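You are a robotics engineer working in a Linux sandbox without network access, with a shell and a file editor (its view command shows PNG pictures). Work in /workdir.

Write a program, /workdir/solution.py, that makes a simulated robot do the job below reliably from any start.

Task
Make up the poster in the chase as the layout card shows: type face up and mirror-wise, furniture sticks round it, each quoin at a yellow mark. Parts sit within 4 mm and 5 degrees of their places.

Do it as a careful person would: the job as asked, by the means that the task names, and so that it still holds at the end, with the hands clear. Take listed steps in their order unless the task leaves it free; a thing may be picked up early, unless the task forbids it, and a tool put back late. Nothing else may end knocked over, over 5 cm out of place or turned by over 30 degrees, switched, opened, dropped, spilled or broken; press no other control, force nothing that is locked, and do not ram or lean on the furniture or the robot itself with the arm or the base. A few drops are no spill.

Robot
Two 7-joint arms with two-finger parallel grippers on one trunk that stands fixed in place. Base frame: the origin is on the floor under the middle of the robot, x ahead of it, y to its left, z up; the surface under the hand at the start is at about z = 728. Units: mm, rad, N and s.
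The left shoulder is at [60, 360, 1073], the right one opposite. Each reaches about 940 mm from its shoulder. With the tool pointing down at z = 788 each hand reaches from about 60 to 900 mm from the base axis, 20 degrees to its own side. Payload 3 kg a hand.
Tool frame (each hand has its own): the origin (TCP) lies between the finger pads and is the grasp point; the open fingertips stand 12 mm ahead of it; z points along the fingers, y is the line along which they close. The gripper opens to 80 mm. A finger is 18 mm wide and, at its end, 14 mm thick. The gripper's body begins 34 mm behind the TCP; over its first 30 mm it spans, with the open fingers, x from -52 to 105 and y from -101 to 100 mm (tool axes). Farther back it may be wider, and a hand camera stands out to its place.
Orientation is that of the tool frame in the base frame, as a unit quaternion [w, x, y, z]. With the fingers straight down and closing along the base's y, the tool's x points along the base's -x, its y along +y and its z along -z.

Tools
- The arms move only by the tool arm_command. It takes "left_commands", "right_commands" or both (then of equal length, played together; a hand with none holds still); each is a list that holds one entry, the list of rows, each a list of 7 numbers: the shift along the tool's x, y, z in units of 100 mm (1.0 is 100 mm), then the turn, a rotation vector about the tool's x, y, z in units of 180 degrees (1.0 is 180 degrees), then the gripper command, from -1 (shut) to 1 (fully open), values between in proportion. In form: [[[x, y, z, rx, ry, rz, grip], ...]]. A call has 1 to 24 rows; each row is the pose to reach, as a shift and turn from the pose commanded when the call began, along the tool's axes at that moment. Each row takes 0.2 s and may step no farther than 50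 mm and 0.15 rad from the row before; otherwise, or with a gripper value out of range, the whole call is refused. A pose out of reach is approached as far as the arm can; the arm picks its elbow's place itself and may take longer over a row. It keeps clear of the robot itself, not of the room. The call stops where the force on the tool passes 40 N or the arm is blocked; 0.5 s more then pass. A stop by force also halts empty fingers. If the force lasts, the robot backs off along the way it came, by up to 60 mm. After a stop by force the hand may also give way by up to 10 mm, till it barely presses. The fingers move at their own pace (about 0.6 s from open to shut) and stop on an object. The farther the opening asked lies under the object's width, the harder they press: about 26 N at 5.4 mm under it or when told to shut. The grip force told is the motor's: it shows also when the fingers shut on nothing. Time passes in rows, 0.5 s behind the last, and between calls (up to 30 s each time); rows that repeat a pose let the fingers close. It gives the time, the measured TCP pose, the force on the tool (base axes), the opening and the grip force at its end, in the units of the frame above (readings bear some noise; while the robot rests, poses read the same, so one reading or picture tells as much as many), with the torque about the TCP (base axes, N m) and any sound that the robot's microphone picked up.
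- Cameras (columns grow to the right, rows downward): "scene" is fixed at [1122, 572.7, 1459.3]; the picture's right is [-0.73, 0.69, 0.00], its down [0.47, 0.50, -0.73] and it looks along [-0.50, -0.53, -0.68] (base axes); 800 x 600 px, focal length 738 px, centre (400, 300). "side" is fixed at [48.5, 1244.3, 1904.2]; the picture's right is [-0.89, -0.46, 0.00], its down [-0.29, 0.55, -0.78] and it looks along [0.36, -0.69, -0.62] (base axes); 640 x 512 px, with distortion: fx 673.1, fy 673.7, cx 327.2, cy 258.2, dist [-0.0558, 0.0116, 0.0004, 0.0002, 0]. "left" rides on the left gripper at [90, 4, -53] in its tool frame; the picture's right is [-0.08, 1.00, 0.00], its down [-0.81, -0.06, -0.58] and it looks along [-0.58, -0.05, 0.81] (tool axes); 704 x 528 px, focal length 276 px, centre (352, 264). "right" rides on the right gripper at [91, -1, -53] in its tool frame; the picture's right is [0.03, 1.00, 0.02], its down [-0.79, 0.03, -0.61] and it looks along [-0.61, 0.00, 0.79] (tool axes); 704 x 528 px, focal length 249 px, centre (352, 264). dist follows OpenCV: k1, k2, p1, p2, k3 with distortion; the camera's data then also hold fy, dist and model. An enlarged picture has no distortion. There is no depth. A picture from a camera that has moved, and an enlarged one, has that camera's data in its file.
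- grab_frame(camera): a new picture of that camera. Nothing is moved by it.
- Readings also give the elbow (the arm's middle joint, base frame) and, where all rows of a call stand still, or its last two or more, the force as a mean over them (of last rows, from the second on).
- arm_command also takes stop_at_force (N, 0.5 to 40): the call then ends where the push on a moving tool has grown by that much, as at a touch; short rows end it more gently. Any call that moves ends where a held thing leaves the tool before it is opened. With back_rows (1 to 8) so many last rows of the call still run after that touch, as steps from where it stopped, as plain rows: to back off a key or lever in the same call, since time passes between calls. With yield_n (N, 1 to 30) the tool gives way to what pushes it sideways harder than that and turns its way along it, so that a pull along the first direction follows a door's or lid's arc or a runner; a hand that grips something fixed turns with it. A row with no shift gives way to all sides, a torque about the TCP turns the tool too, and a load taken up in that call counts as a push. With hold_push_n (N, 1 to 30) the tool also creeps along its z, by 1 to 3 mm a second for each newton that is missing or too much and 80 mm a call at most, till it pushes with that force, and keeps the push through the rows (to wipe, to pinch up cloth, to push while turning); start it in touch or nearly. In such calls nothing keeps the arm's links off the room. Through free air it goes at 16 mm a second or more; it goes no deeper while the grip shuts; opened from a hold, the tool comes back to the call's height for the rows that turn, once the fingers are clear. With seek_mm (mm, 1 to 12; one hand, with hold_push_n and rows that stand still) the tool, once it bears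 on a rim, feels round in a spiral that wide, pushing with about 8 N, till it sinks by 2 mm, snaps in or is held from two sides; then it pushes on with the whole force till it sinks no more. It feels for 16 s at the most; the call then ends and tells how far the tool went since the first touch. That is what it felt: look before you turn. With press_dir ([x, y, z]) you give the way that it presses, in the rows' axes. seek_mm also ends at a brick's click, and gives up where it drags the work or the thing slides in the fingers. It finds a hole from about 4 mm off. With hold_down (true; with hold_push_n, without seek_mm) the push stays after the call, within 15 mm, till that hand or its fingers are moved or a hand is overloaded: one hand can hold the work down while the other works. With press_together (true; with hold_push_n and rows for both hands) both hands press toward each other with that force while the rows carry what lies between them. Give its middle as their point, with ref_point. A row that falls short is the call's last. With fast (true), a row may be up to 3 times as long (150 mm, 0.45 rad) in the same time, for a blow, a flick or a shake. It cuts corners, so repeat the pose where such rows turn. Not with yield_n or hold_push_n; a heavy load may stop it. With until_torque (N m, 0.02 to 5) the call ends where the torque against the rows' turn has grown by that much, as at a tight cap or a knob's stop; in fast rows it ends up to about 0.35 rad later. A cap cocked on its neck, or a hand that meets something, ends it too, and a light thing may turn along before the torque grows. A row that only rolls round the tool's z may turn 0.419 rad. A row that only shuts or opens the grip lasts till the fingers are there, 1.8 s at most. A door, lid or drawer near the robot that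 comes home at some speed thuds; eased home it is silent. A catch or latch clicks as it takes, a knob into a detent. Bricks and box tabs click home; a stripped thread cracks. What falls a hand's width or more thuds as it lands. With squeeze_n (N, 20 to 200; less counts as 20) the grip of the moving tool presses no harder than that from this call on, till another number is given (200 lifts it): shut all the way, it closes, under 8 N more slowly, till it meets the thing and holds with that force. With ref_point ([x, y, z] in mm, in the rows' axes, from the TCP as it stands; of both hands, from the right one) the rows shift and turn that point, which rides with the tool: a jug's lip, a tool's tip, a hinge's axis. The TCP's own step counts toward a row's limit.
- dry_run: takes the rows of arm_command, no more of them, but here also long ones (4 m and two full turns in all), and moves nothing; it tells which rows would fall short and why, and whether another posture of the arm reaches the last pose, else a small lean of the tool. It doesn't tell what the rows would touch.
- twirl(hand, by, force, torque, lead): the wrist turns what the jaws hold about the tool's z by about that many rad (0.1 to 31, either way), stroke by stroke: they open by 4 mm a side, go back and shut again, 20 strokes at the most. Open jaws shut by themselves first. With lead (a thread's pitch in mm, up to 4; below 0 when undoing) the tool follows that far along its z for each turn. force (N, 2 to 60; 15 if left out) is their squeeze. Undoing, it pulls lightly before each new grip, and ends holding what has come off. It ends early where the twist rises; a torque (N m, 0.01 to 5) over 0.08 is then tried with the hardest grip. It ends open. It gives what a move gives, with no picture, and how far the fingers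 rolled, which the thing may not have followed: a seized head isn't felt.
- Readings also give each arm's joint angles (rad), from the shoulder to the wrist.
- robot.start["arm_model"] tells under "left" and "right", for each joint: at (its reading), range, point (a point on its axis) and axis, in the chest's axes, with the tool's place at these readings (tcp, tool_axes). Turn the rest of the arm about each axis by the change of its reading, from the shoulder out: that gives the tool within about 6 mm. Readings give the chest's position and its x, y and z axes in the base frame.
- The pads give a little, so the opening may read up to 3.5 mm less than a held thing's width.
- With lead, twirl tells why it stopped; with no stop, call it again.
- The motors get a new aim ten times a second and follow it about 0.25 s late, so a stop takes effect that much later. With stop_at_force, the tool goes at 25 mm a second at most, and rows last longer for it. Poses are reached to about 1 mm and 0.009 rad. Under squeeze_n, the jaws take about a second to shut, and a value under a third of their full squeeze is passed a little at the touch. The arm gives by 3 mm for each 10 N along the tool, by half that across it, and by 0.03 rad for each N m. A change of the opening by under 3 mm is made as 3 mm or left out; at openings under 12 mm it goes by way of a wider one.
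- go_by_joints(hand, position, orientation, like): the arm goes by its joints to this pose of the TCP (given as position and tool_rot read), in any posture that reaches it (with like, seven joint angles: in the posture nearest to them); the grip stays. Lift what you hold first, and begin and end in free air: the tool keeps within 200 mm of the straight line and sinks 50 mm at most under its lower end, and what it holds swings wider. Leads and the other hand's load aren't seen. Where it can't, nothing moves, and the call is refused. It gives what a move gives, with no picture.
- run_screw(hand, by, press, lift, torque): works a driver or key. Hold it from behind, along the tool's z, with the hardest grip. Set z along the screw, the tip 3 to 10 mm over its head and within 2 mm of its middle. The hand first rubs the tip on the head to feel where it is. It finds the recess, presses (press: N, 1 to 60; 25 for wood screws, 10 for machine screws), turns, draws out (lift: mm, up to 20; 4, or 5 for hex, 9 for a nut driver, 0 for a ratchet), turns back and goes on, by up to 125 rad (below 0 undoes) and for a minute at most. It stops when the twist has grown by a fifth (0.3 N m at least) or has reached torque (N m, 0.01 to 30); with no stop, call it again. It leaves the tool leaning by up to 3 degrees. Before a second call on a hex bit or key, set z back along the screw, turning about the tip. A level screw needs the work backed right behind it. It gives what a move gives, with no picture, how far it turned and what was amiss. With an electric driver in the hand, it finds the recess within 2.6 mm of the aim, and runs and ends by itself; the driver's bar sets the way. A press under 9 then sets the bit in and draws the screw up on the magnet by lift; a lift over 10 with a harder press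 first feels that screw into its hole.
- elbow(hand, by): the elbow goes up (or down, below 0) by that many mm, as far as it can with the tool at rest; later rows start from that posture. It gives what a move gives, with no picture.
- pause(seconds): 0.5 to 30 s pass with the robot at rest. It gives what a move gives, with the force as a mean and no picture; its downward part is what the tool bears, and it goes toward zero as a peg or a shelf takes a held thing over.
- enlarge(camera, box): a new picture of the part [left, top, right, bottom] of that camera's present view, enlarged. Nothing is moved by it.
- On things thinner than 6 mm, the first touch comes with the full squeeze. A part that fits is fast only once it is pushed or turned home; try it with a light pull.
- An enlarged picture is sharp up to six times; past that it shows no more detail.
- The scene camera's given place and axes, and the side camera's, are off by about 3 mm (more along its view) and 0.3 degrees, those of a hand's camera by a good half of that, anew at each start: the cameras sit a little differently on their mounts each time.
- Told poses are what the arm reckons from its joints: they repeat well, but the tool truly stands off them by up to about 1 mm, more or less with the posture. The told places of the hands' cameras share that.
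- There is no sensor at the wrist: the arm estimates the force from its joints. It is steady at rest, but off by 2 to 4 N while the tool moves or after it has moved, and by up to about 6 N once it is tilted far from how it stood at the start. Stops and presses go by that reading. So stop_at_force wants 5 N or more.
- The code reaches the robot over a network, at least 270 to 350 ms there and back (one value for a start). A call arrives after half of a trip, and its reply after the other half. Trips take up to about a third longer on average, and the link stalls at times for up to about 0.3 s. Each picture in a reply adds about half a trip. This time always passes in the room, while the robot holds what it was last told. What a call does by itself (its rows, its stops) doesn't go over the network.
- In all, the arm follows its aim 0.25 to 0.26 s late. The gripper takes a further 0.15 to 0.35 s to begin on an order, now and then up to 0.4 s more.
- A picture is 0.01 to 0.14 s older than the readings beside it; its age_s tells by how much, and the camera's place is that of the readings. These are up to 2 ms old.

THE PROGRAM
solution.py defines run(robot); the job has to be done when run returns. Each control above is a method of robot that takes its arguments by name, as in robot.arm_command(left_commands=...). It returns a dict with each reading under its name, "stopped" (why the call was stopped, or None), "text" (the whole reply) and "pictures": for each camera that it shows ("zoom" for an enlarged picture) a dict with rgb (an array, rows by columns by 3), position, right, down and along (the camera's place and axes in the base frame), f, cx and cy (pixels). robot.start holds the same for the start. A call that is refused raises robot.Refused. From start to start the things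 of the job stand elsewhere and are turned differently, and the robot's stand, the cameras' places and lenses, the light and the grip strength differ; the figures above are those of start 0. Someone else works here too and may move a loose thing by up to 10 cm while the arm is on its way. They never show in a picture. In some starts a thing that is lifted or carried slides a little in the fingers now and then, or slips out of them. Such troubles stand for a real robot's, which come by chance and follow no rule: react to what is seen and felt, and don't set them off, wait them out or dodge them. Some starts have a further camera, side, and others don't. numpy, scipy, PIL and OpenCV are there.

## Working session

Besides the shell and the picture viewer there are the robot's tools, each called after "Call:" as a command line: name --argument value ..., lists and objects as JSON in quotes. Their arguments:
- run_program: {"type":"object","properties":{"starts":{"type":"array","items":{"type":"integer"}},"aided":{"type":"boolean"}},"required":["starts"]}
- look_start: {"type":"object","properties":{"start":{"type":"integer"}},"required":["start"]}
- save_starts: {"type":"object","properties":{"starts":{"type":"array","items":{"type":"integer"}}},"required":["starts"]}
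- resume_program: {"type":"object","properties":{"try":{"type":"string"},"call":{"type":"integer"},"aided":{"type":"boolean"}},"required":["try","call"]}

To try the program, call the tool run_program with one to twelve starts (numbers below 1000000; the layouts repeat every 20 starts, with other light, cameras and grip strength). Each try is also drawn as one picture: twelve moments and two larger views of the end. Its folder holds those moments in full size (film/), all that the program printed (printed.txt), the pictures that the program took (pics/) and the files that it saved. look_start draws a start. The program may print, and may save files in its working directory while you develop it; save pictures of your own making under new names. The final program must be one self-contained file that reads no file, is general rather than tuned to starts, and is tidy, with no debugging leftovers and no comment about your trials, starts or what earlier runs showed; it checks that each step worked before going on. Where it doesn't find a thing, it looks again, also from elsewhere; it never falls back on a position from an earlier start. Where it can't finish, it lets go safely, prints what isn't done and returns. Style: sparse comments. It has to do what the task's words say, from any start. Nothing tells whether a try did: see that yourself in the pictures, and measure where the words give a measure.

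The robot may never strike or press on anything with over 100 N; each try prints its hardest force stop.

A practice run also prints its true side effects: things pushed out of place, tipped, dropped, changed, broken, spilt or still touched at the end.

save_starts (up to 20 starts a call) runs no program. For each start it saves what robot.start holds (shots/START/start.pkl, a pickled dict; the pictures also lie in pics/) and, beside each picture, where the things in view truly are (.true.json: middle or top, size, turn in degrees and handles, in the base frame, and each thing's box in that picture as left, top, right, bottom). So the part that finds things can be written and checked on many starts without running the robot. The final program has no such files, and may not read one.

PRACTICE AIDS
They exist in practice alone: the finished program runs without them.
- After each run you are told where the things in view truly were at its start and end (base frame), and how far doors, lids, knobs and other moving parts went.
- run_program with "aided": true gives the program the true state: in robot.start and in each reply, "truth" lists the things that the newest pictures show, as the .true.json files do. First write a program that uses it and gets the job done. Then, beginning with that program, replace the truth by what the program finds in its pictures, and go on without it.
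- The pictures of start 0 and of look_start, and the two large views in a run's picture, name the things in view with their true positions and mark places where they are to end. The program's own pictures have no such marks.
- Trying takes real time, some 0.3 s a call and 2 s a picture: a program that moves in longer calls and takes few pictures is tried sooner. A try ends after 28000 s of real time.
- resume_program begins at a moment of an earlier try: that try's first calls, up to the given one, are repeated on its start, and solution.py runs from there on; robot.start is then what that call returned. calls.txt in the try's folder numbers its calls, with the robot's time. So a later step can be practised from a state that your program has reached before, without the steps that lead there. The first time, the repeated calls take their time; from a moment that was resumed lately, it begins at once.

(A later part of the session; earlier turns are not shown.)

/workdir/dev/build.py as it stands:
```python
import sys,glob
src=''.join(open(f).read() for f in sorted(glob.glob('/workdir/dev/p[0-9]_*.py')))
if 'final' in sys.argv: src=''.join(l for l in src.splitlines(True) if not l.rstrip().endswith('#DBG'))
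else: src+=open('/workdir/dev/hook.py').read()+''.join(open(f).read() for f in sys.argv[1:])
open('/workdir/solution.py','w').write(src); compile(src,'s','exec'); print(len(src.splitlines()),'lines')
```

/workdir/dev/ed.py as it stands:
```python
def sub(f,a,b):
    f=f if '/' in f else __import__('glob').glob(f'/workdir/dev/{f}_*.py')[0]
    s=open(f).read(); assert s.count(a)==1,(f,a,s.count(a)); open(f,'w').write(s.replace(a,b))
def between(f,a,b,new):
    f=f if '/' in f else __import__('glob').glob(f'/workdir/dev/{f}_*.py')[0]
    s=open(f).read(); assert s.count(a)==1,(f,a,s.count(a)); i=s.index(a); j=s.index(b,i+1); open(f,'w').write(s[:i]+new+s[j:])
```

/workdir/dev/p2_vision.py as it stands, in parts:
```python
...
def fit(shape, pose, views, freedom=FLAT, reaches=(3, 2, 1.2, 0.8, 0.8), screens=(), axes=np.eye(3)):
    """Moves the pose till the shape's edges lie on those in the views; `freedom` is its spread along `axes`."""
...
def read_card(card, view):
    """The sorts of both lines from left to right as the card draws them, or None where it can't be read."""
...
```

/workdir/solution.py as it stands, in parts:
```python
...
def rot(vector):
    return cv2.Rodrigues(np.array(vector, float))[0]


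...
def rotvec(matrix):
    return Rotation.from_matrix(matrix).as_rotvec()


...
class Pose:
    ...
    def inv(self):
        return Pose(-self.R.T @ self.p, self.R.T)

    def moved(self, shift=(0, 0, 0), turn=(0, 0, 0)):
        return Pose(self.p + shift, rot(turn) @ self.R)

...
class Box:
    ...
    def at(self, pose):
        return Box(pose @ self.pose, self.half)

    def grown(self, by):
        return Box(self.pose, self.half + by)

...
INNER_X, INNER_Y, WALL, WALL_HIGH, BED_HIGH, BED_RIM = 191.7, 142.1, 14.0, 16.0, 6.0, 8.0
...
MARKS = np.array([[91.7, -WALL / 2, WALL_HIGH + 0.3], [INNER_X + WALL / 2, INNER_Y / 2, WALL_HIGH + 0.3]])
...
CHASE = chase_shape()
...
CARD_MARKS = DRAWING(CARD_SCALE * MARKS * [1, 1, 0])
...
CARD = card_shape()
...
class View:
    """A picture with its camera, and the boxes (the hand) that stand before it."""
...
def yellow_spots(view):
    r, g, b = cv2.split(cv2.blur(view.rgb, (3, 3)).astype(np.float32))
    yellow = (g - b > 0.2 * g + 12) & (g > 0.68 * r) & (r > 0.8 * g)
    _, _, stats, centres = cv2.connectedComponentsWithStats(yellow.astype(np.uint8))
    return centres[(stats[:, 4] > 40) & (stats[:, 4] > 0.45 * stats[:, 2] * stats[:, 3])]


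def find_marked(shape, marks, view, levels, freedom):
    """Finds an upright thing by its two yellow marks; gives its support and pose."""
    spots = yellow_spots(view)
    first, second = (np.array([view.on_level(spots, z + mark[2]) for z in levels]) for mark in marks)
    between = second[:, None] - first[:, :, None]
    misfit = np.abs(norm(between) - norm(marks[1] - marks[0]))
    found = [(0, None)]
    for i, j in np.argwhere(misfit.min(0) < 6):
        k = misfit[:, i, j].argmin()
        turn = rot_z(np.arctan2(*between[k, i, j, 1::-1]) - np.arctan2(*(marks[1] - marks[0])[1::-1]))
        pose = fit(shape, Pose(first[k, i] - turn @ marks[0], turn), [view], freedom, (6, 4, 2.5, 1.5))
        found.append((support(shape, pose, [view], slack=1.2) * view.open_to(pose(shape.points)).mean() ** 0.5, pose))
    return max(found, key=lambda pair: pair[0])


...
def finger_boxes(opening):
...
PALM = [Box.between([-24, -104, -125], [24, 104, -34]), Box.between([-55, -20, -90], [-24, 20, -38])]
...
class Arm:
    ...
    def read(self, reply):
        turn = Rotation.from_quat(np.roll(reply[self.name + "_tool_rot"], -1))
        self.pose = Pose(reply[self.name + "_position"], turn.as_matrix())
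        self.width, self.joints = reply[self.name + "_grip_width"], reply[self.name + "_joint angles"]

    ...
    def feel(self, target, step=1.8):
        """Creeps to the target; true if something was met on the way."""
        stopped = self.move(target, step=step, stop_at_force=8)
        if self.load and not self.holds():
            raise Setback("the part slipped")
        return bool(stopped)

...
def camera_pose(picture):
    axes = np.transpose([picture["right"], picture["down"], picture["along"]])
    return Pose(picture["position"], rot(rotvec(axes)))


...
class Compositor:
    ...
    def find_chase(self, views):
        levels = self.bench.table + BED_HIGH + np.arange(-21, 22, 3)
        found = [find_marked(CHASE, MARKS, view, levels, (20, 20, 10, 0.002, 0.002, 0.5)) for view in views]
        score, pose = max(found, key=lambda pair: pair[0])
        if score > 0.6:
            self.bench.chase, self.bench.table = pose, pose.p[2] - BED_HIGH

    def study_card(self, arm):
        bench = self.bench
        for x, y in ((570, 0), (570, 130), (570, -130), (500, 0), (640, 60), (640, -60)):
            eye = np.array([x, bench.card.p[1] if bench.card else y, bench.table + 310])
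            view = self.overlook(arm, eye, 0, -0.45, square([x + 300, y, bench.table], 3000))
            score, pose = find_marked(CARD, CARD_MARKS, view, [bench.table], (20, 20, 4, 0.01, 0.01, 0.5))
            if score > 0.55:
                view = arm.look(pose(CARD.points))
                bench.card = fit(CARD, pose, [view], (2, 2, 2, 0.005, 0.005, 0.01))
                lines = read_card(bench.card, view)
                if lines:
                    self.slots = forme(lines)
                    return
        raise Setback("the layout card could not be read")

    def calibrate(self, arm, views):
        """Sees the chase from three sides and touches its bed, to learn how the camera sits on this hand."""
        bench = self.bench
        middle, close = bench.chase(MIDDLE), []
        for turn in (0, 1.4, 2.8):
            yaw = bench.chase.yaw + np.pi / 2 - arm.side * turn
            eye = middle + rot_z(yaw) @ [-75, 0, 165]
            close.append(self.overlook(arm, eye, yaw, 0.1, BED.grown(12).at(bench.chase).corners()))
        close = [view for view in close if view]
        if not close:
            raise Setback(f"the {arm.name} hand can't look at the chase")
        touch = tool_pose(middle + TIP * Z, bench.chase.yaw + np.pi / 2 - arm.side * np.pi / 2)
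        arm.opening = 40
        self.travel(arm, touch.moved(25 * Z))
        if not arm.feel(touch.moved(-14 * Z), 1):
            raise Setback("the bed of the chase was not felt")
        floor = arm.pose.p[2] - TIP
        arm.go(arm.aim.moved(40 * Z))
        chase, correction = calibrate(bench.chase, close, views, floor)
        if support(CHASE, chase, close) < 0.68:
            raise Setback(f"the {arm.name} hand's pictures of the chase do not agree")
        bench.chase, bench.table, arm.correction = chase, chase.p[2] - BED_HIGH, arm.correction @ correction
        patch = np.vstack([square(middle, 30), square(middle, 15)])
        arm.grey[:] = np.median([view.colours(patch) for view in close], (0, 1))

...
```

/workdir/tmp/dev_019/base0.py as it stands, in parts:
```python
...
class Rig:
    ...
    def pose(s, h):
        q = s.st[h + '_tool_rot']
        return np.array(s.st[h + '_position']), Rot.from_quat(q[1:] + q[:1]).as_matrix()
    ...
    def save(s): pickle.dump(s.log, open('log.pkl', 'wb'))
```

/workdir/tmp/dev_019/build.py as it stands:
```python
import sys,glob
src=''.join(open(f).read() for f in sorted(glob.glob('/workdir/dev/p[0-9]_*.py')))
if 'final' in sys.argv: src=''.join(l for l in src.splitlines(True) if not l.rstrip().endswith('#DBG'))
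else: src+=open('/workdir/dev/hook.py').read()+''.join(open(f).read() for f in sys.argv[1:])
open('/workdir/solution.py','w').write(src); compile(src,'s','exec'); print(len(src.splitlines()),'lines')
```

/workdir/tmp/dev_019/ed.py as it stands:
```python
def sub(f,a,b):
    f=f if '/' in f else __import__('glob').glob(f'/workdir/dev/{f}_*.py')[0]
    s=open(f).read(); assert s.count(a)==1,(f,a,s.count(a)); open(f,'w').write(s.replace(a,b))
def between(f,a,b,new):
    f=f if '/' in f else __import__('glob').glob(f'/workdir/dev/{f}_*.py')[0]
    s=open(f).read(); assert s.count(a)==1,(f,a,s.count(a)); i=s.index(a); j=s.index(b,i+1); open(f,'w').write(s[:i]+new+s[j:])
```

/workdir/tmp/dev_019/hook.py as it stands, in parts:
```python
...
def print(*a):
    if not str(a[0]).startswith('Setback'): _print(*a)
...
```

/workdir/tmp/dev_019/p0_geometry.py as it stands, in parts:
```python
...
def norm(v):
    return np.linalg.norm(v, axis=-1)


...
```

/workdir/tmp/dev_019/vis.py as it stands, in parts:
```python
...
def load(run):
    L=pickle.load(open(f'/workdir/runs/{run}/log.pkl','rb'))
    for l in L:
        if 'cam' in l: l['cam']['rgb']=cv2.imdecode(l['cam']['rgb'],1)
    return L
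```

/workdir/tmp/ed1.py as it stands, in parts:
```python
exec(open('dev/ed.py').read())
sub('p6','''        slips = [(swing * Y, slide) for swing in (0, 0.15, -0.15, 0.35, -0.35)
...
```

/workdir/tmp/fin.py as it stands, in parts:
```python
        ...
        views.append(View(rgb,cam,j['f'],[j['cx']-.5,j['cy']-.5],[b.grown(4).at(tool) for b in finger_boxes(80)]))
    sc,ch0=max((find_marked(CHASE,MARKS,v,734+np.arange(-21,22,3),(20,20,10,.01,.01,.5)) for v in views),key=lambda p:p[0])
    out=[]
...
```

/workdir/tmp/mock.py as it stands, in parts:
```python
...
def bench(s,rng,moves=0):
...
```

```bash
cd /workdir && python3 tmp/fin.py 029; head -70 runs/029_start117/calls.txt | cut -c1-140; ls runs/029_start117/pics | head -60 | grep png | tr '\n' ' '; sed -n '/def chores/,$p' solution.py
```

```text
start112 | 0.84 | foot quoin (-0.5,-0.2 -0.3deg n1) (-0.8,0.1 -0.4deg n1) (-0.7,0.1 -0.3deg n1) | right quoin (0.1,0.2 0.1deg n1)
start113 | 0.85 | foot quoin (-0.4,0.3 -0.2deg n1) (-0.1,0.6 -0.0deg n1) (0.1,0.9 0.2deg n1) | right quoin (-0.6,1.4 -0.8deg n1) (0.5,1.6 -0.7deg n1)
start114 | 0.82 | foot quoin (-1.4,1.0 0.0deg n1) (-1.6,1.3 -0.1deg n1) (-2.1,1.3 0.0deg n1) | right quoin (-0.4,0.7 0.5deg n1)
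start115 | 0.83 | foot quoin (-0.9,0.8 -0.4deg n1) (-1.2,1.3 -0.3deg n1) (-1.4,0.8 -0.3deg n1) | right quoin (-0.2,0.1 -0.4deg n1) (-1.3,0.0 -1.0deg n1)
start116 | 0.81 | foot quoin (0.4,0.7 -0.1deg n1) (0.1,1.0 0.0deg n1) (-0.2,0.9 -0.2deg n1) | right quoin (0.7,0.2 0.0deg n1) (0.0,0.4 0.1deg n1)
start117 | 0.80 | foot quoin (0.5,0.2 -0.1deg n1) (0.4,0.5 1.0deg n1) (0.1,0.1 0.1deg n1) | right quoin (0.7,0.1 -0.1deg n1) (0.0,0.2 0.2deg n1)
start118 | 0.77 | foot quoin (0.9,1.1 -0.1deg n1) (0.7,1.2 0.1deg n1) (0.5,0.9 -0.3deg n1) | right quoin (0.1,0.1 0.1deg n1)
start119 | 0.70 | foot quoin (-0.3,0.7 0.4deg n1) (-0.3,1.1 0.8deg n1) (-0.7,0.9 0.4deg n1) | right quoin (0.3,-0.4 -0.4deg n1) (-0.6,0.2 -0.3deg n1)
start4325 | 0.84 | foot quoin (0.3,0.9 0.0deg n1) (-0.0,1.2 0.2deg n1) (-0.2,1.2 0.1deg n1) | right quoin (0.6,-0.0 0.5deg n1) (-0.1,0.4 0.4deg n1)
start58006 | 0.81 | foot quoin (-0.6,-0.3 -0.2deg n1) (-0.1,-0.0 -0.3deg n1) (0.1,0.1 -0.1deg n1) | right quoin (-0.7,0.9 -0.1deg n1)
start731237 | 0.75 | foot quoin (0.9,0.0 -0.2deg n1) (1.0,0.3 1.3deg n1) (0.6,-0.1 -0.1deg n1) | right quoin (-0.4,0.2 -0.8deg n1) (-1.2,0.2 -0.3deg n1)
start990002 | 0.79 | foot quoin (-1.6,0.9 0.1deg n1) (-1.4,1.3 -0.1deg n1) (-1.4,1.3 -0.1deg n1) | right quoin (0.1,0.4 0.1deg n1) (0.5,0.3 -0.3deg n1)
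1 2.8 s arm_command
2 5.9 s arm_command
3 8.4 s arm_command
4 8.7 s enlarge
5 11.4 s arm_command
6 11.8 s enlarge
7 14.9 s arm_command
8 15.4 s enlarge
9 18.1 s arm_command
10 18.5 s enlarge
11 22.0 s arm_command
12 24.5 s arm_command
13 25.0 s enlarge
14 27.7 s arm_command
15 28.1 s enlarge
16 31.4 s arm_command
17 31.8 s enlarge
18 34.4 s arm_command
19 34.8 s enlarge
20 38.4 s arm_command
21 38.8 s enlarge
22 41.4 s arm_command
23 41.8 s enlarge
24 45.0 s arm_command
25 45.4 s enlarge
26 47.9 s arm_command
27 48.3 s enlarge
28 51.0 s arm_command
29 51.5 s enlarge
30 53.8 s arm_command
31 54.2 s enlarge
32 58.2 s arm_command
33 60.8 s arm_command
34 61.1 s enlarge
35 63.9 s arm_command
36 64.2 s enlarge
37 67.4 s arm_command
38 67.8 s enlarge
39 70.4 s arm_command
40 70.9 s enlarge
41 74.4 s arm_command
42 77.0 s arm_command
43 77.3 s enlarge
44 80.2 s arm_command
45 80.5 s enlarge
46 83.6 s arm_command
47 84.1 s enlarge
48 86.9 s arm_command
49 87.3 s enlarge
50 90.8 s arm_command
51 91.1 s enlarge
52 91.7 s enlarge
53 95.0 s arm_command
54 95.3 s enlarge
55 99.5 s arm_command
56 99.9 s enlarge
57 104.1 s arm_command
58 104.4 s enlarge
59 108.8 s arm_command
60 114.5 s arm_command
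61 116.5 s arm_command
62 117.8 s arm_command
63 123.3 s arm_command
64 127.2 s arm_command
65 127.7 s enlarge
66 131.9 s arm_command
67 132.2 s enlarge
68 136.5 s arm_command
69 136.9 s enlarge
70 141.2 s arm_command
000_left.png 000_right.png 000_scene.png 000_side.png 005_zoom.png 008_zoom.png 010_zoom.png 013_zoom.png 017_zoom.png 019_zoom.png 022_zoom.png 024_zoom.png 027_zoom.png 029_zoom.png 032_zoom.png 034_zoom.png 037_zoom.png 039_zoom.png 043_zoom.png 046_zoom.png 048_zoom.png 051_zoom.png 055_zoom.png 057_zoom.png 060_zoom.png 062_zoom.png 065_zoom.png 066_zoom.png 068_zoom.png 071_zoom.png     def chores(self):
        """What is left to do, the most pressing first, each as (tries allowed, action, its arguments...)."""
        bench, loose = self.bench, self.loose()
        for arm in self.arms:
            if arm.load:
                yield from ((2, self.lay_aside, arm), (np.inf, self.let_go, arm))
            else:
                del self.tries[self.lay_aside, arm]
        lost = [part for part in bench.parts if not part.pose]
        yield from ((1, self.hunt, part) for part in lost)
        if self.in_doubt:
            yield np.inf, self.inspect
        slots = [slot for slot in self.open_slots()
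                 if self.tries[self.fill, slot] < 12 and any(part.shape is slot.shape for part in loose)]
        strays = self.strays()
        if [part.shape for part in strays] == [slot.shape for slot in slots[:1]]:
            strays = []
        yield from ((12, self.rearrange, part) for part in strays if not bench.stands(part))
        yield from ((4, self.nudge, slot, near) for slot in self.open_slots() if (near := self.occupant(slot, *NEARLY)))
        yield from ((6, self.rearrange, part) for part in strays)
        yield from ((4, self.hunt, part) for part in lost)
        for slot in slots[:1]:
            yield from ((2, self.nudge, other, self.occupant(other)) for other in self.crowding(slot))
            yield np.inf, self.fill, slot

    def attempt(self, action, *arguments):
        try:
            action(*arguments)
        except Exception as mishap:
            print(f"Setback: {mishap}")
            return False
        return True

    def work(self):
        surveyed = any(self.attempt(self.survey) for _ in range(3))
        for _ in range(150 * surveyed):
            chore = next((chore[1:] for chore in self.chores() if self.tries[chore[1:]] < chore[0]), None)
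            if not chore:
                break
            self.tries[chore] += 1
            done = self.attempt(*chore)
            surprised = not done or any(self.occupant(slot, *NEARLY) for slot in self.open_slots())
            self.in_doubt = chore[0] != self.inspect and (self.in_doubt or surprised or not self.open_slots())
            if not done:
                self.attempt(self.recover)
        self.attempt(self.recover)
        for arm in self.arms:
            if arm.load:
                self.attempt(self.let_go, arm)
            self.attempt(self.park, arm)
        left = [slot.name for slot in self.open_slots()] if surveyed else ["the whole forme"]
        print("Not done: " + ", ".join(left) if left else "The forme is made up.")


def run(robot):
    Compositor(robot).work()
```

View /workdir/tmp/fin_029.png

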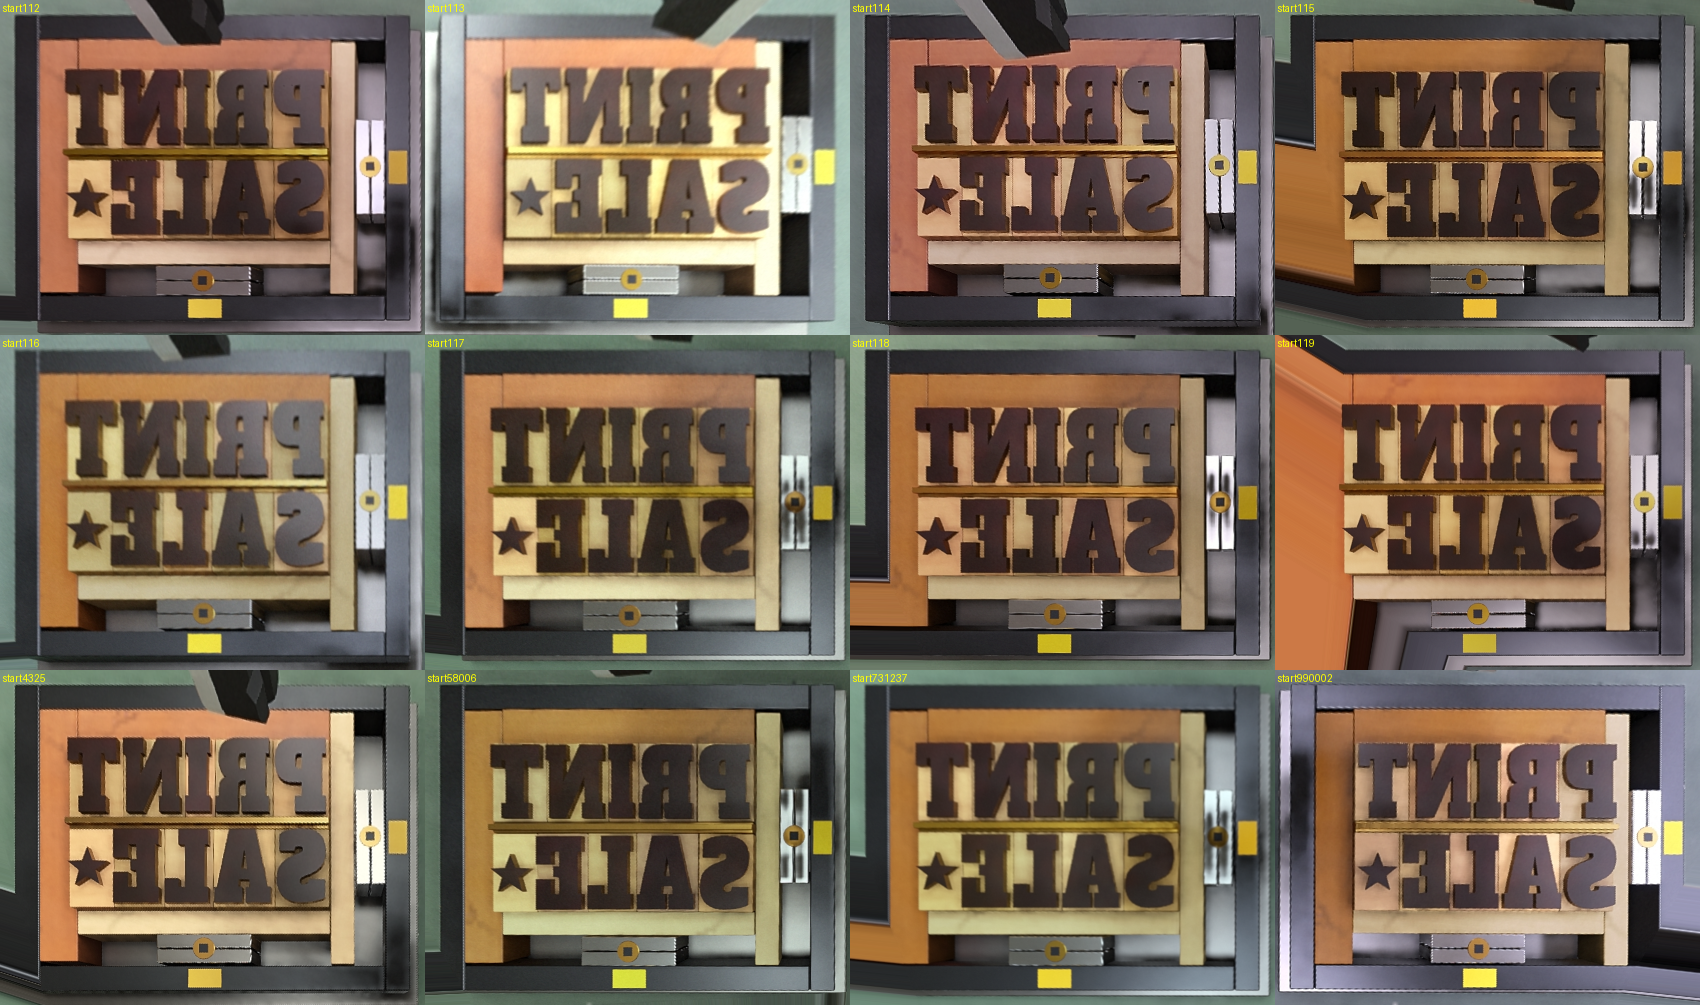

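```bash
cd /workdir && cat > tmp/c1.py <<'E'
import sys,glob,json
exec(open('solution.py').read())
from PIL import Image
def V(f):
    j=json.load(open(f[:-4]+'.json')); rgb=np.array(Image.open(f).convert('RGB')); cam=camera_pose(j)
    mount=Pose([90,0,-53],rot(rotvec(np.transpose([[0,1,0],[-.8,0,-.6],[-.6,0,.8]]))))
    tool=cam@mount.inv()
    return View(rgb,cam,j['f'],[j['cx']-.5,j['cy']-.5],[b.grown(1).at(tool) for b in finger_boxes(80)+PALM])
if __name__=='__main__' and len(sys.argv)>1:
    fs=sorted(glob.glob('runs/029_start117/pics/*_zoom.png'))
    for lo in (0,14):
        for f in fs[lo:lo+8]:
            s,p=find_marked(CHASE,MARKS,V(f),734+np.arange(-21,22,3),(20,20,10,.002,.002,.5))
            print(f[-12:],'%.2f'%s,p.p.round(1) if p else None)
    for f in fs[8:14]+fs[22:23]:
        v=V(f); print(f[-12:],v.extent,len(yellow_spots(v)),[round(float(find_marked(CARD,CARD_MARKS,v,[t],(20,20,4,.01,.01,.5))[0]),2) for t in range(713,740,2)])
E
python3 tmp/c1.py x
```

```text
005_zoom.png 0.00 None
008_zoom.png 0.12 [752.7 354.5 736.8]
010_zoom.png 0.65 [532.6  99.7 722.8]
013_zoom.png 0.71 [531.6 102.  728.4]
017_zoom.png 0.00 None
019_zoom.png 0.00 None
022_zoom.png 0.72 [537.1 105.8 721.9]
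024_zoom.png 0.65 [534.7 103.9 729.4]
043_zoom.png 0.00 None
046_zoom.png 0.15 [672.6 178.5 750.2]
048_zoom.png 0.23 [ 763.5 -237.8  737.9]
051_zoom.png 0.70 [531.8 102.2 728.4]
055_zoom.png 0.00 None
057_zoom.png 0.00 None
060_zoom.png 0.12 [971.6 -47.4 714.8]
062_zoom.png 0.60 [535.  104.  729.5]
027_zoom.png [704 528] 21 [0.31, 0.32, 0.33, 0.86, 0.87, 0.87, 0.87, 0.87, 0.87, 0.17, 0.2, 0.21, 0.25, 0.15]
029_zoom.png [704 528] 20 [0.41, 0.1, 0.1, 0.87, 0.87, 0.87, 0.87, 0.87, 0.2, 0.21, 0.19, 0.23, 0.25, 0.25]
032_zoom.png [704 528] 23 [0.28, 0.3, 0.31, 0.9, 0.92, 0.92, 0.91, 0.91, 0.91, 0.9, 0.11, 0.12, 0.11, 0.12]
034_zoom.png [704 528] 25 [0.32, 0.31, 0.24, 0.86, 0.86, 0.86, 0.86, 0.86, 0.24, 0.21, 0.27, 0.29, 0.28, 0.2]
037_zoom.png [704 528] 21 [0.42, 0.33, 0.0, 0.9, 0.9, 0.9, 0.9, 0.9, 0.0, 0.0, 0.0, 0.0, 0.0, 0.0]
039_zoom.png [704 528] 27 [0.31, 0.3, 0.31, 0.92, 0.92, 0.92, 0.93, 0.92, 0.92, 0.17, 0.18, 0.18, 0.18, 0.18]
065_zoom.png [704 528] 21 [0.32, 0.33, 0.32, 0.86, 0.86, 0.87, 0.87, 0.87, 0.87, 0.1, 0.09, 0.09, 0.07, 0.07]
```

```bash
cd /workdir && ls runs | wc -l && ls -d runs/*/pics | wc -l && df -h . | tail -1 && cat > tmp/c2.py <<'E'
import time
exec(open('tmp/c1.py').read().split("if __name__")[0])
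seen=set()
for d in sorted(glob.glob('runs/0[12]*_start*'),reverse=True):
    st=d.split('start')[1]
    fs=sorted(glob.glob(d+'/pics/*_zoom.png'))
    if st in seen or len(fs)<14 or int(fs[0][-12:-9])>8: continue
    seen.add(st)
    found=[find_marked(CHASE,MARKS,V(f),734+np.arange(-21,22,3),(20,20,10,.002,.002,.5)) for f in fs[:8]]
    s,ch=max(found,key=lambda p:p[0]); t=ch.p[2]-6
    false=max([a for a,p in found if p and norm(p.p-ch.p)>25]+[0]); n=sum(a>.6 for a,p in found)
    v=V(fs[8]); s1,p1=find_marked(CARD,CARD_MARKS,v,[t],(20,20,4,.01,.01,.5))
    t0=time.time(); s2,p2=find_marked(CARD,CARD_MARKS,v,t+np.arange(-21,22,3),(20,20,10,.01,.01,.5)); dt=time.time()-t0
    v2=V(fs[9]); c=fit(CARD,p2,[v2],(2,2,2,.005,.005,.01)); r=read_card(c,v2)
    print(st,'chase %.2f n%d false %.2f t %.0f | card %.2f -> %.2f z %.0f d %.1f %.1fs'%(s,n,false,t,s1,s2,c.p[2],norm(p1.p-p2.p) if p1 else -1,dt),'ok' if r==[['T','N','I','R','P'],['star','E','L','A','S']] else r,flush=True)
E
timeout 570 python3 tmp/c2.py
```

```text
137
137
/dev/vda        252G   11G   71G  13% /
990002 chase 0.89 n2 false 0.30 t 725 | card 0.89 -> 0.89 z 723 d 0.0 0.0s ok
731237 chase 0.82 n4 false 0.08 t 730 | card 0.87 -> 0.87 z 730 d 0.0 0.0s ok
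58006 chase 0.76 n2 false 0.25 t 725 | card 0.94 -> 0.94 z 723 d 0.1 0.0s ok
4325 chase 0.76 n3 false 0.13 t 733 | card 0.89 -> 0.91 z 738 d 0.4 0.0s ok
119 chase 0.85 n2 false 0.14 t 736 | card 0.90 -> 0.90 z 736 d 0.0 0.1s ok
118 chase 0.73 n1 false 0.37 t 739 | card 0.86 -> 0.86 z 740 d 0.0 0.0s ok
117 chase 0.72 n4 false 0.12 t 716 | card 0.32 -> 0.87 z 723 d 42.9 0.1s ok
116 chase 0.83 n2 false 0.20 t 739 | card 0.90 -> 0.90 z 736 d 0.1 0.0s ok
115 chase 0.82 n2 false 0.07 t 736 | card 0.89 -> 0.87 z 732 d 0.3 0.1s ok
114 chase 0.96 n1 false 0.18 t 727 | card 0.91 -> 0.91 z 727 d 0.0 0.0s ok
113 chase 0.93 n2 false 0.34 t 732 | card 0.11 -> 0.89 z 723 d 210.0 0.1s None
112 chase 0.84 n3 false 0.16 t 734 | card 0.89 -> 0.89 z 733 d 0.0 0.0s ok
111 chase 0.87 n2 false 0.18 t 724 | card 0.90 -> 0.89 z 720 d 0.1 0.0s ok
110 chase 0.75 n2 false 0.18 t 729 | card 0.93 -> 0.93 z 730 d 0.0 0.1s ok
109 chase 0.72 n2 false 0.08 t 736 | card 0.90 -> 0.90 z 732 d 0.2 0.0s ok
108 chase 0.73 n2 false 0.23 t 724 | card 0.91 -> 0.91 z 724 d 0.0 0.1s ok
107 chase 0.75 n3 false 0.28 t 730 | card 0.91 -> 0.91 z 731 d 0.0 0.1s ok
106 chase 0.84 n2 false 0.16 t 718 | card 0.93 -> 0.93 z 719 d 0.0 0.0s ok
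105 chase 0.88 n4 false 0.17 t 727 | card 0.90 -> 0.90 z 728 d 0.0 0.0s ok
104 chase 0.81 n2 false 0.23 t 738 | card 0.92 -> 0.92 z 736 d 0.0 0.1s ok
103 chase 0.89 n1 false 0.24 t 719 | card 0.88 -> 0.88 z 720 d 0.0 0.1s ok
102 chase 0.90 n2 false 0.33 t 730 | card 0.90 -> 0.90 z 730 d 0.0 0.0s ok
101 chase 0.86 n2 false 0.23 t 733 | card 0.92 -> 0.92 z 732 d 0.0 0.0s ok
100 chase 0.94 n2 false 0.15 t 724 | card 0.88 -> 0.88 z 725 d 0.0 0.0s ok
99 chase 0.90 n1 false 0.22 t 736 | card 0.93 -> 0.93 z 737 d 0.0 0.0s ok
95 chase 0.84 n2 false 0.16 t 737 | card 0.91 -> 0.91 z 736 d 0.0 0.1s ok
92 chase 0.95 n3 false 0.13 t 725 | card 0.90 -> 0.90 z 724 d 0.0 0.0s ok
89 chase 0.71 n2 false 0.12 t 732 | card 0.90 -> 0.91 z 733 d 0.2 0.0s ok
86 chase 0.73 n2 false 0.14 t 725 | card 0.91 -> 0.91 z 724 d 0.0 0.0s ok
85 chase 0.72 n1 false 0.11 t 736 | card 0.88 -> 0.88 z 736 d 0.0 0.1s ok
84 chase 0.83 n2 false 0.00 t 739 | card 0.89 -> 0.89 z 737 d 0.0 0.0s ok
83 chase 0.86 n1 false 0.21 t 730 | card 0.94 -> 0.94 z 729 d 0.0 0.1s ok
82 chase 0.89 n2 false 0.33 t 729 | card 0.90 -> 0.90 z 728 d 0.0 0.0s ok
81 chase 0.89 n2 false 0.20 t 727 | card 0.90 -> 0.90 z 728 d 0.0 0.0s ok
80 chase 0.95 n2 false 0.21 t 733 | card 0.87 -> 0.87 z 734 d 0.2 0.1s ok
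77 chase 0.73 n2 false 0.21 t 725 | card 0.89 -> 0.88 z 722 d 0.2 0.1s ok
78 chase 0.81 n1 false 0.24 t 726 | card 0.86 -> 0.86 z 728 d 0.1 0.1s ok
75 chase 0.83 n2 false 0.19 t 722 | card 0.77 -> 0.77 z 720 d 0.0 0.0s ok
70 chase 0.69 n2 false 0.16 t 721 | card 0.91 -> 0.91 z 721 d 0.0 0.0s ok
69 chase 0.74 n2 false 0.09 t 733 | card 0.93 -> 0.93 z 732 d 0.0 0.1s ok
68 chase 0.79 n3 false 0.14 t 724 | card 0.88 -> 0.88 z 723 d 0.0 0.0s ok
67 chase 0.74 n2 false 0.14 t 736 | card 0.91 -> 0.91 z 735 d 0.0 0.1s ok
66 chase 0.77 n2 false 0.13 t 718 | card 0.86 -> 0.89 z 723 d 0.2 0.0s ok
64 chase 0.78 n2 false 0.18 t 720 | card 0.87 -> 0.88 z 721 d 0.2 0.0s ok
65 chase 0.73 n2 false 0.15 t 734 | card 0.92 -> 0.92 z 734 d 0.0 0.1s ok
76 chase 0.82 n2 false 0.00 t 723 | card 0.93 -> 0.93 z 722 d 0.0 0.0s ok
74 chase 0.94 n1 false 0.18 t 732 | card 0.89 -> 0.89 z 733 d 0.1 0.0s ok
73 chase 0.94 n2 false 0.37 t 728 | card 0.91 -> 0.91 z 725 d 0.2 0.1s ok
71 chase 0.88 n2 false 0.33 t 735 | card 0.92 -> 0.92 z 737 d 0.1 0.0s ok
63 chase 0.82 n1 false 0.36 t 730 | card 0.92 -> 0.92 z 730 d 0.0 0.1s ok
62 chase 0.88 n2 false 0.33 t 723 | card 0.89 -> 0.89 z 722 d 0.0 0.1s ok
53 chase 0.96 n2 false 0.28 t 723 | card 0.91 -> 0.91 z 724 d 0.0 0.0s ok
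47 chase 0.74 n2 false 0.25 t 734 | card 0.92 -> 0.92 z 734 d 0.0 0.1s ok
44 chase 0.85 n2 false 0.08 t 726 | card 0.93 -> 0.92 z 723 d 0.2 0.1s ok
41 chase 0.76 n2 false 0.19 t 736 | card 0.90 -> 0.90 z 736 d 0.0 0.0s ok
2 chase 0.75 n2 false 0.25 t 733 | card 0.91 -> 0.91 z 733 d 0.0 0.1s ok
16 chase 0.81 n2 false 0.11 t 733 | card 0.90 -> 0.90 z 734 d 0.0 0.0s ok
11 chase 0.90 n2 false 0.26 t 720 | card 0.91 -> 0.91 z 720 d 0.0 0.0s ok
10 chase 0.75 n2 false 0.21 t 729 | card 0.93 -> 0.93 z 728 d 0.0 0.0s ok
35 chase 0.82 n1 false 0.21 t 729 | card 0.89 -> 0.90 z 731 d 0.1 0.1s ok
32 chase 0.84 n3 false 0.13 t 737 | card 0.90 -> 0.90 z 735 d 0.0 0.1s ok
30 chase 0.73 n2 false 0.19 t 734 | card 0.91 -> 0.91 z 734 d 0.0 0.0s ok
29 chase 0.73 n2 false 0.20 t 731 | card 0.94 -> 0.94 z 734 d 0.1 0.1s ok
26 chase 0.75 n2 false 0.20 t 737 | card 0.92 -> 0.92 z 736 d 0.0 0.0s ok
23 chase 0.83 n1 false 0.27 t 723 | card 0.94 -> 0.94 z 724 d 0.0 0.1s ok
21 chase 0.75 n2 false 0.24 t 730 | card 0.90 -> 0.90 z 729 d 0.0 0.1s ok
20 chase 0.94 n2 false 0.18 t 723 | card 0.87 -> 0.87 z 723 d 0.0 0.1s ok
34 chase 0.94 n2 false 0.17 t 729 | card 0.88 -> 0.88 z 727 d 0.1 0.0s ok
31 chase 0.87 n2 false 0.13 t 738 | card 0.93 -> 0.93 z 736 d 0.1 0.0s ok
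22 chase 0.89 n2 false 0.36 t 724 | card 0.89 -> 0.89 z 724 d 0.0 0.0s ok
15 chase 0.79 n2 false 0.12 t 735 | card 0.84 -> 0.83 z 730 d 0.3 0.0s ok
19 chase 0.87 n1 false 0.16 t 736 | card 0.90 -> 0.90 z 735 d 0.0 0.0s ok
18 chase 0.76 n1 false 0.31 t 724 | card 0.90 -> 0.90 z 726 d 0.0 0.1s ok
17 chase 0.72 n3 false 0.08 t 721 | card 0.90 -> 0.90 z 722 d 0.0 0.0s ok
14 chase 0.96 n2 false 0.21 t 738 | card 0.91 -> 0.91 z 737 d 0.0 0.0s ok
13 chase 0.94 n2 false 0.32 t 719 | card 0.92 -> 0.92 z 720 d 0.3 0.0s ok
9 chase 0.82 n3 false 0.20 t 736 | card 0.92 -> 0.91 z 734 d 0.0 0.1s ok
6 chase 0.75 n3 false 0.16 t 723 | card 0.89 -> 0.89 z 724 d 0.0 0.0s ok
4 chase 0.81 n3 false 0.12 t 738 | card 0.87 -> 0.87 z 737 d 0.0 0.1s ok
7 chase 0.81 n2 false 0.05 t 730 | card 0.90 -> 0.90 z 731 d 0.0 0.0s ok
8 chase 0.72 n2 false 0.24 t 730 | card 0.91 -> 0.91 z 729 d 0.0 0.1s ok
5 chase 0.75 n2 false 0.13 t 718 | card 0.87 -> 0.89 z 722 d 0.4 0.0s ok
1 chase 0.78 n2 false 0.22 t 726 | card 0.90 -> 0.90 z 723 d 0.2 0.0s ok
```

```bash
cd /workdir && cat > tmp/mont.py <<'E'
import sys,glob
from PIL import Image, ImageDraw
tiles=[]
for a in sys.argv[2:]:
    r,lo,hi=a.split(':'); fs=sorted(glob.glob('runs/'+r+'/pics/*_zoom.png'))
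    for i in list(range(len(fs)))[int(lo):int(hi) if hi else None]:
        im=Image.open(fs[i]).convert('RGB'); W=int(sys.argv[1]); im.thumbnail((W,W*3//4))
        t=Image.new('RGB',(W,W*3//4)); t.paste(im); ImageDraw.Draw(t).text((3,2),r[9:]+' #%d '%i+fs[i][-12:-9],fill=(255,255,0)); tiles.append(t)
w,h=tiles[0].size; c=1700//w; M=Image.new('RGB',(c*w,-(-len(tiles)//c)*h))
for i,t in enumerate(tiles): M.paste(t,(i%c*w,i//c*h))
M.save('tmp/mont.png')
E
python3 tmp/mont.py 340 028_start105:53:68 028_start106:56:61 029_start117:69:74
```

```text
(no output)
```

View /workdir/tmp/mont.png

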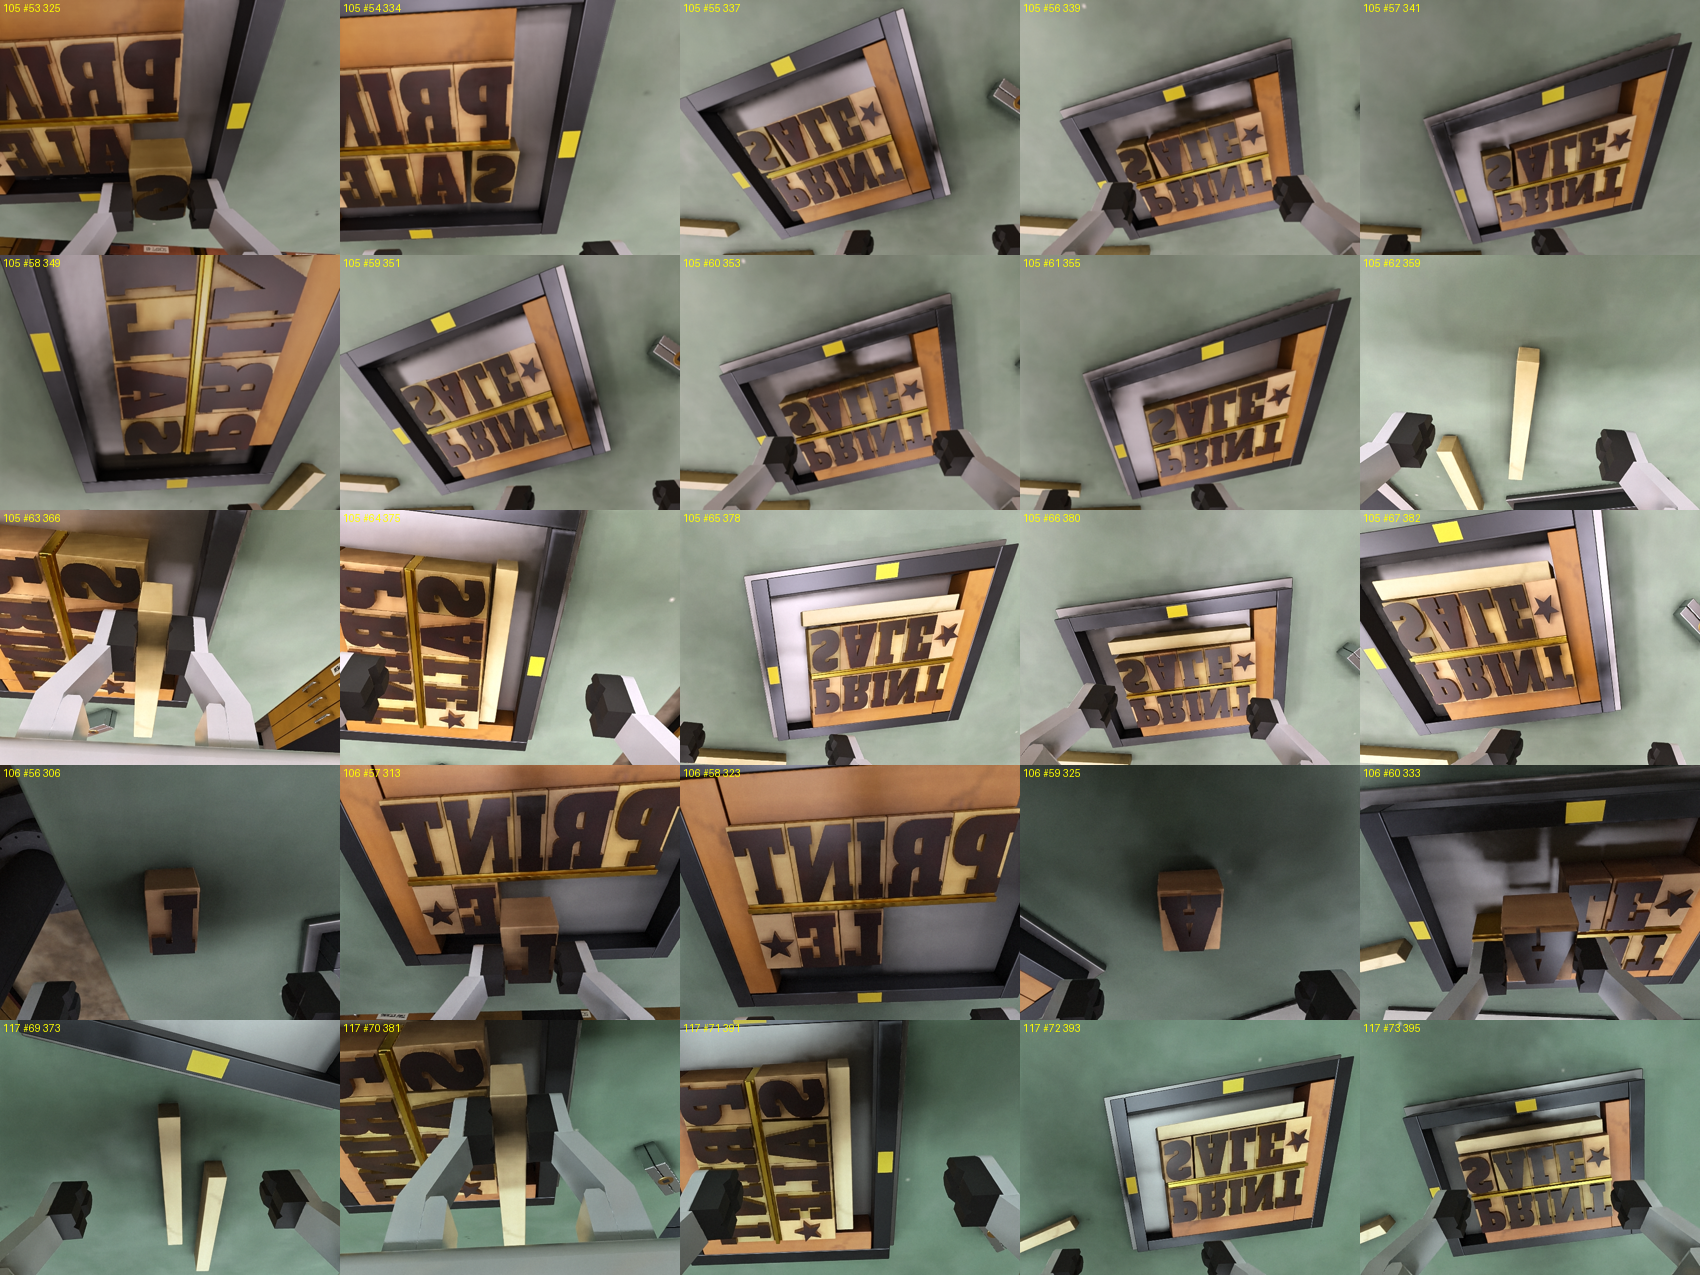

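```bash
cd /workdir && cp solution.py tmp/solution_028.py && python3 - <<'E'
exec(open('dev/ed.py').read())
sub('p2','''def find_marked(shape, marks, view, levels, freedom):
    """Finds an upright thing by its two yellow marks; gives its support and pose."""
    spots = yellow_spots(view)
''','''def find_marked(shape, marks, view, level, tilt):
    """Finds a thing that stands at about this level by its two yellow marks; gives its support and pose."""
    spots, levels, freedom = yellow_spots(view), level + np.arange(-21, 22, 3), (20, 20, 10, tilt, tilt, 0.5)
''')
sub('p6','''        levels = self.bench.table + BED_HIGH + np.arange(-21, 22, 3)
        found = [find_marked(CHASE, MARKS, view, levels, (20, 20, 10, 0.002, 0.002, 0.5)) for view in views]
''','''        found = [find_marked(CHASE, MARKS, view, self.bench.table + BED_HIGH, 0.002) for view in views]
''')
sub('p6','''        if score > 0.6:
            self.bench.chase,''','''        if score > 0.55:
            self.bench.chase,''')
sub('p6','find_marked(CARD, CARD_MARKS, view, [bench.table], (20, 20, 4, 0.01, 0.01, 0.5))','find_marked(CARD, CARD_MARKS, view, bench.table, 0.01)')
sub('p6','arm.feel(touch.moved(-14 * Z), 1)','arm.feel(touch.moved(-22 * Z), 1)')
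E
python3 dev/build.py final; awk 'length>120' solution.py | wc -l; diff tmp/solution_028.py solution.py; grep -n "find_marked" solution.py
sed -i 's/734+np.arange(-21,22,3),(20,20,10,.01,.01,.5)/734,.01/' tmp/fin.py
cat > tmp/c3.py <<'E'
exec(open('tmp/c1.py').read().split("if __name__")[0])
seen=set(); R=collections.defaultdict(list)
for d in sorted(glob.glob('runs/0[12]*_start*'),reverse=True):
    st=d.split('start')[1]
    fs=sorted(glob.glob(d+'/pics/*_zoom.png'))
    if st in seen or len(fs)<14 or int(fs[0][-12:-9])>8: continue
    seen.add(st); k={'113':9,'117':22}.get(st,8)
    s,p=find_marked(CARD,CARD_MARKS,V(fs[k]),728,.01); v=V(fs[k+1]); c=fit(CARD,p,[v],(2,2,2,.005,.005,.01))
    assert s>.7 and read_card(c,v),st
    R[int(st)%20].append(c)
E=[]
for l,cs in sorted(R.items()):
    m=np.median([c.p for c in cs],0); e=[(c.p-m)[:2]@c.R[:2,1] for c in cs]; E+=e
print(len(E),np.std(E),np.sort(np.round(E,1))[[0,1,2,-3,-2,-1]])
E
python3 tmp/c3.py; python3 tmp/mont.py 340 029_start115:42:62 028_start106:65:70
```

```text
1717 lines
0
511,513c511,513
< def find_marked(shape, marks, view, levels, freedom):
<     """Finds an upright thing by its two yellow marks; gives its support and pose."""
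<     spots = yellow_spots(view)
---
> def find_marked(shape, marks, view, level, tilt):
>     """Finds a thing that stands at about this level by its two yellow marks; gives its support and pose."""
>     spots, levels, freedom = yellow_spots(view), level + np.arange(-21, 22, 3), (20, 20, 10, tilt, tilt, 0.5)
1315,1316c1315
<         levels = self.bench.table + BED_HIGH + np.arange(-21, 22, 3)
<         found = [find_marked(CHASE, MARKS, view, levels, (20, 20, 10, 0.002, 0.002, 0.5)) for view in views]
---
>         found = [find_marked(CHASE, MARKS, view, self.bench.table + BED_HIGH, 0.002) for view in views]
1318c1317
<         if score > 0.6:
---
>         if score > 0.55:
1326c1325
<             score, pose = find_marked(CARD, CARD_MARKS, view, [bench.table], (20, 20, 4, 0.01, 0.01, 0.5))
---
>             score, pose = find_marked(CARD, CARD_MARKS, view, bench.table, 0.01)
1350c1349
<         if not arm.feel(touch.moved(-14 * Z), 1):
---
>         if not arm.feel(touch.moved(-22 * Z), 1):
511:def find_marked(shape, marks, view, level, tilt):
1315:        found = [find_marked(CHASE, MARKS, view, self.bench.table + BED_HIGH, 0.002) for view in views]
1325:            score, pose = find_marked(CARD, CARD_MARKS, view, bench.table, 0.01)Traceback (most recent call last):
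  File "/workdir/tmp/c3.py", line 9, in <module>
    assert s>.7 and read_card(c,v),st
           ^^^^^^^^^^^^^^^^^^^^^^^
AssertionError: 113
```

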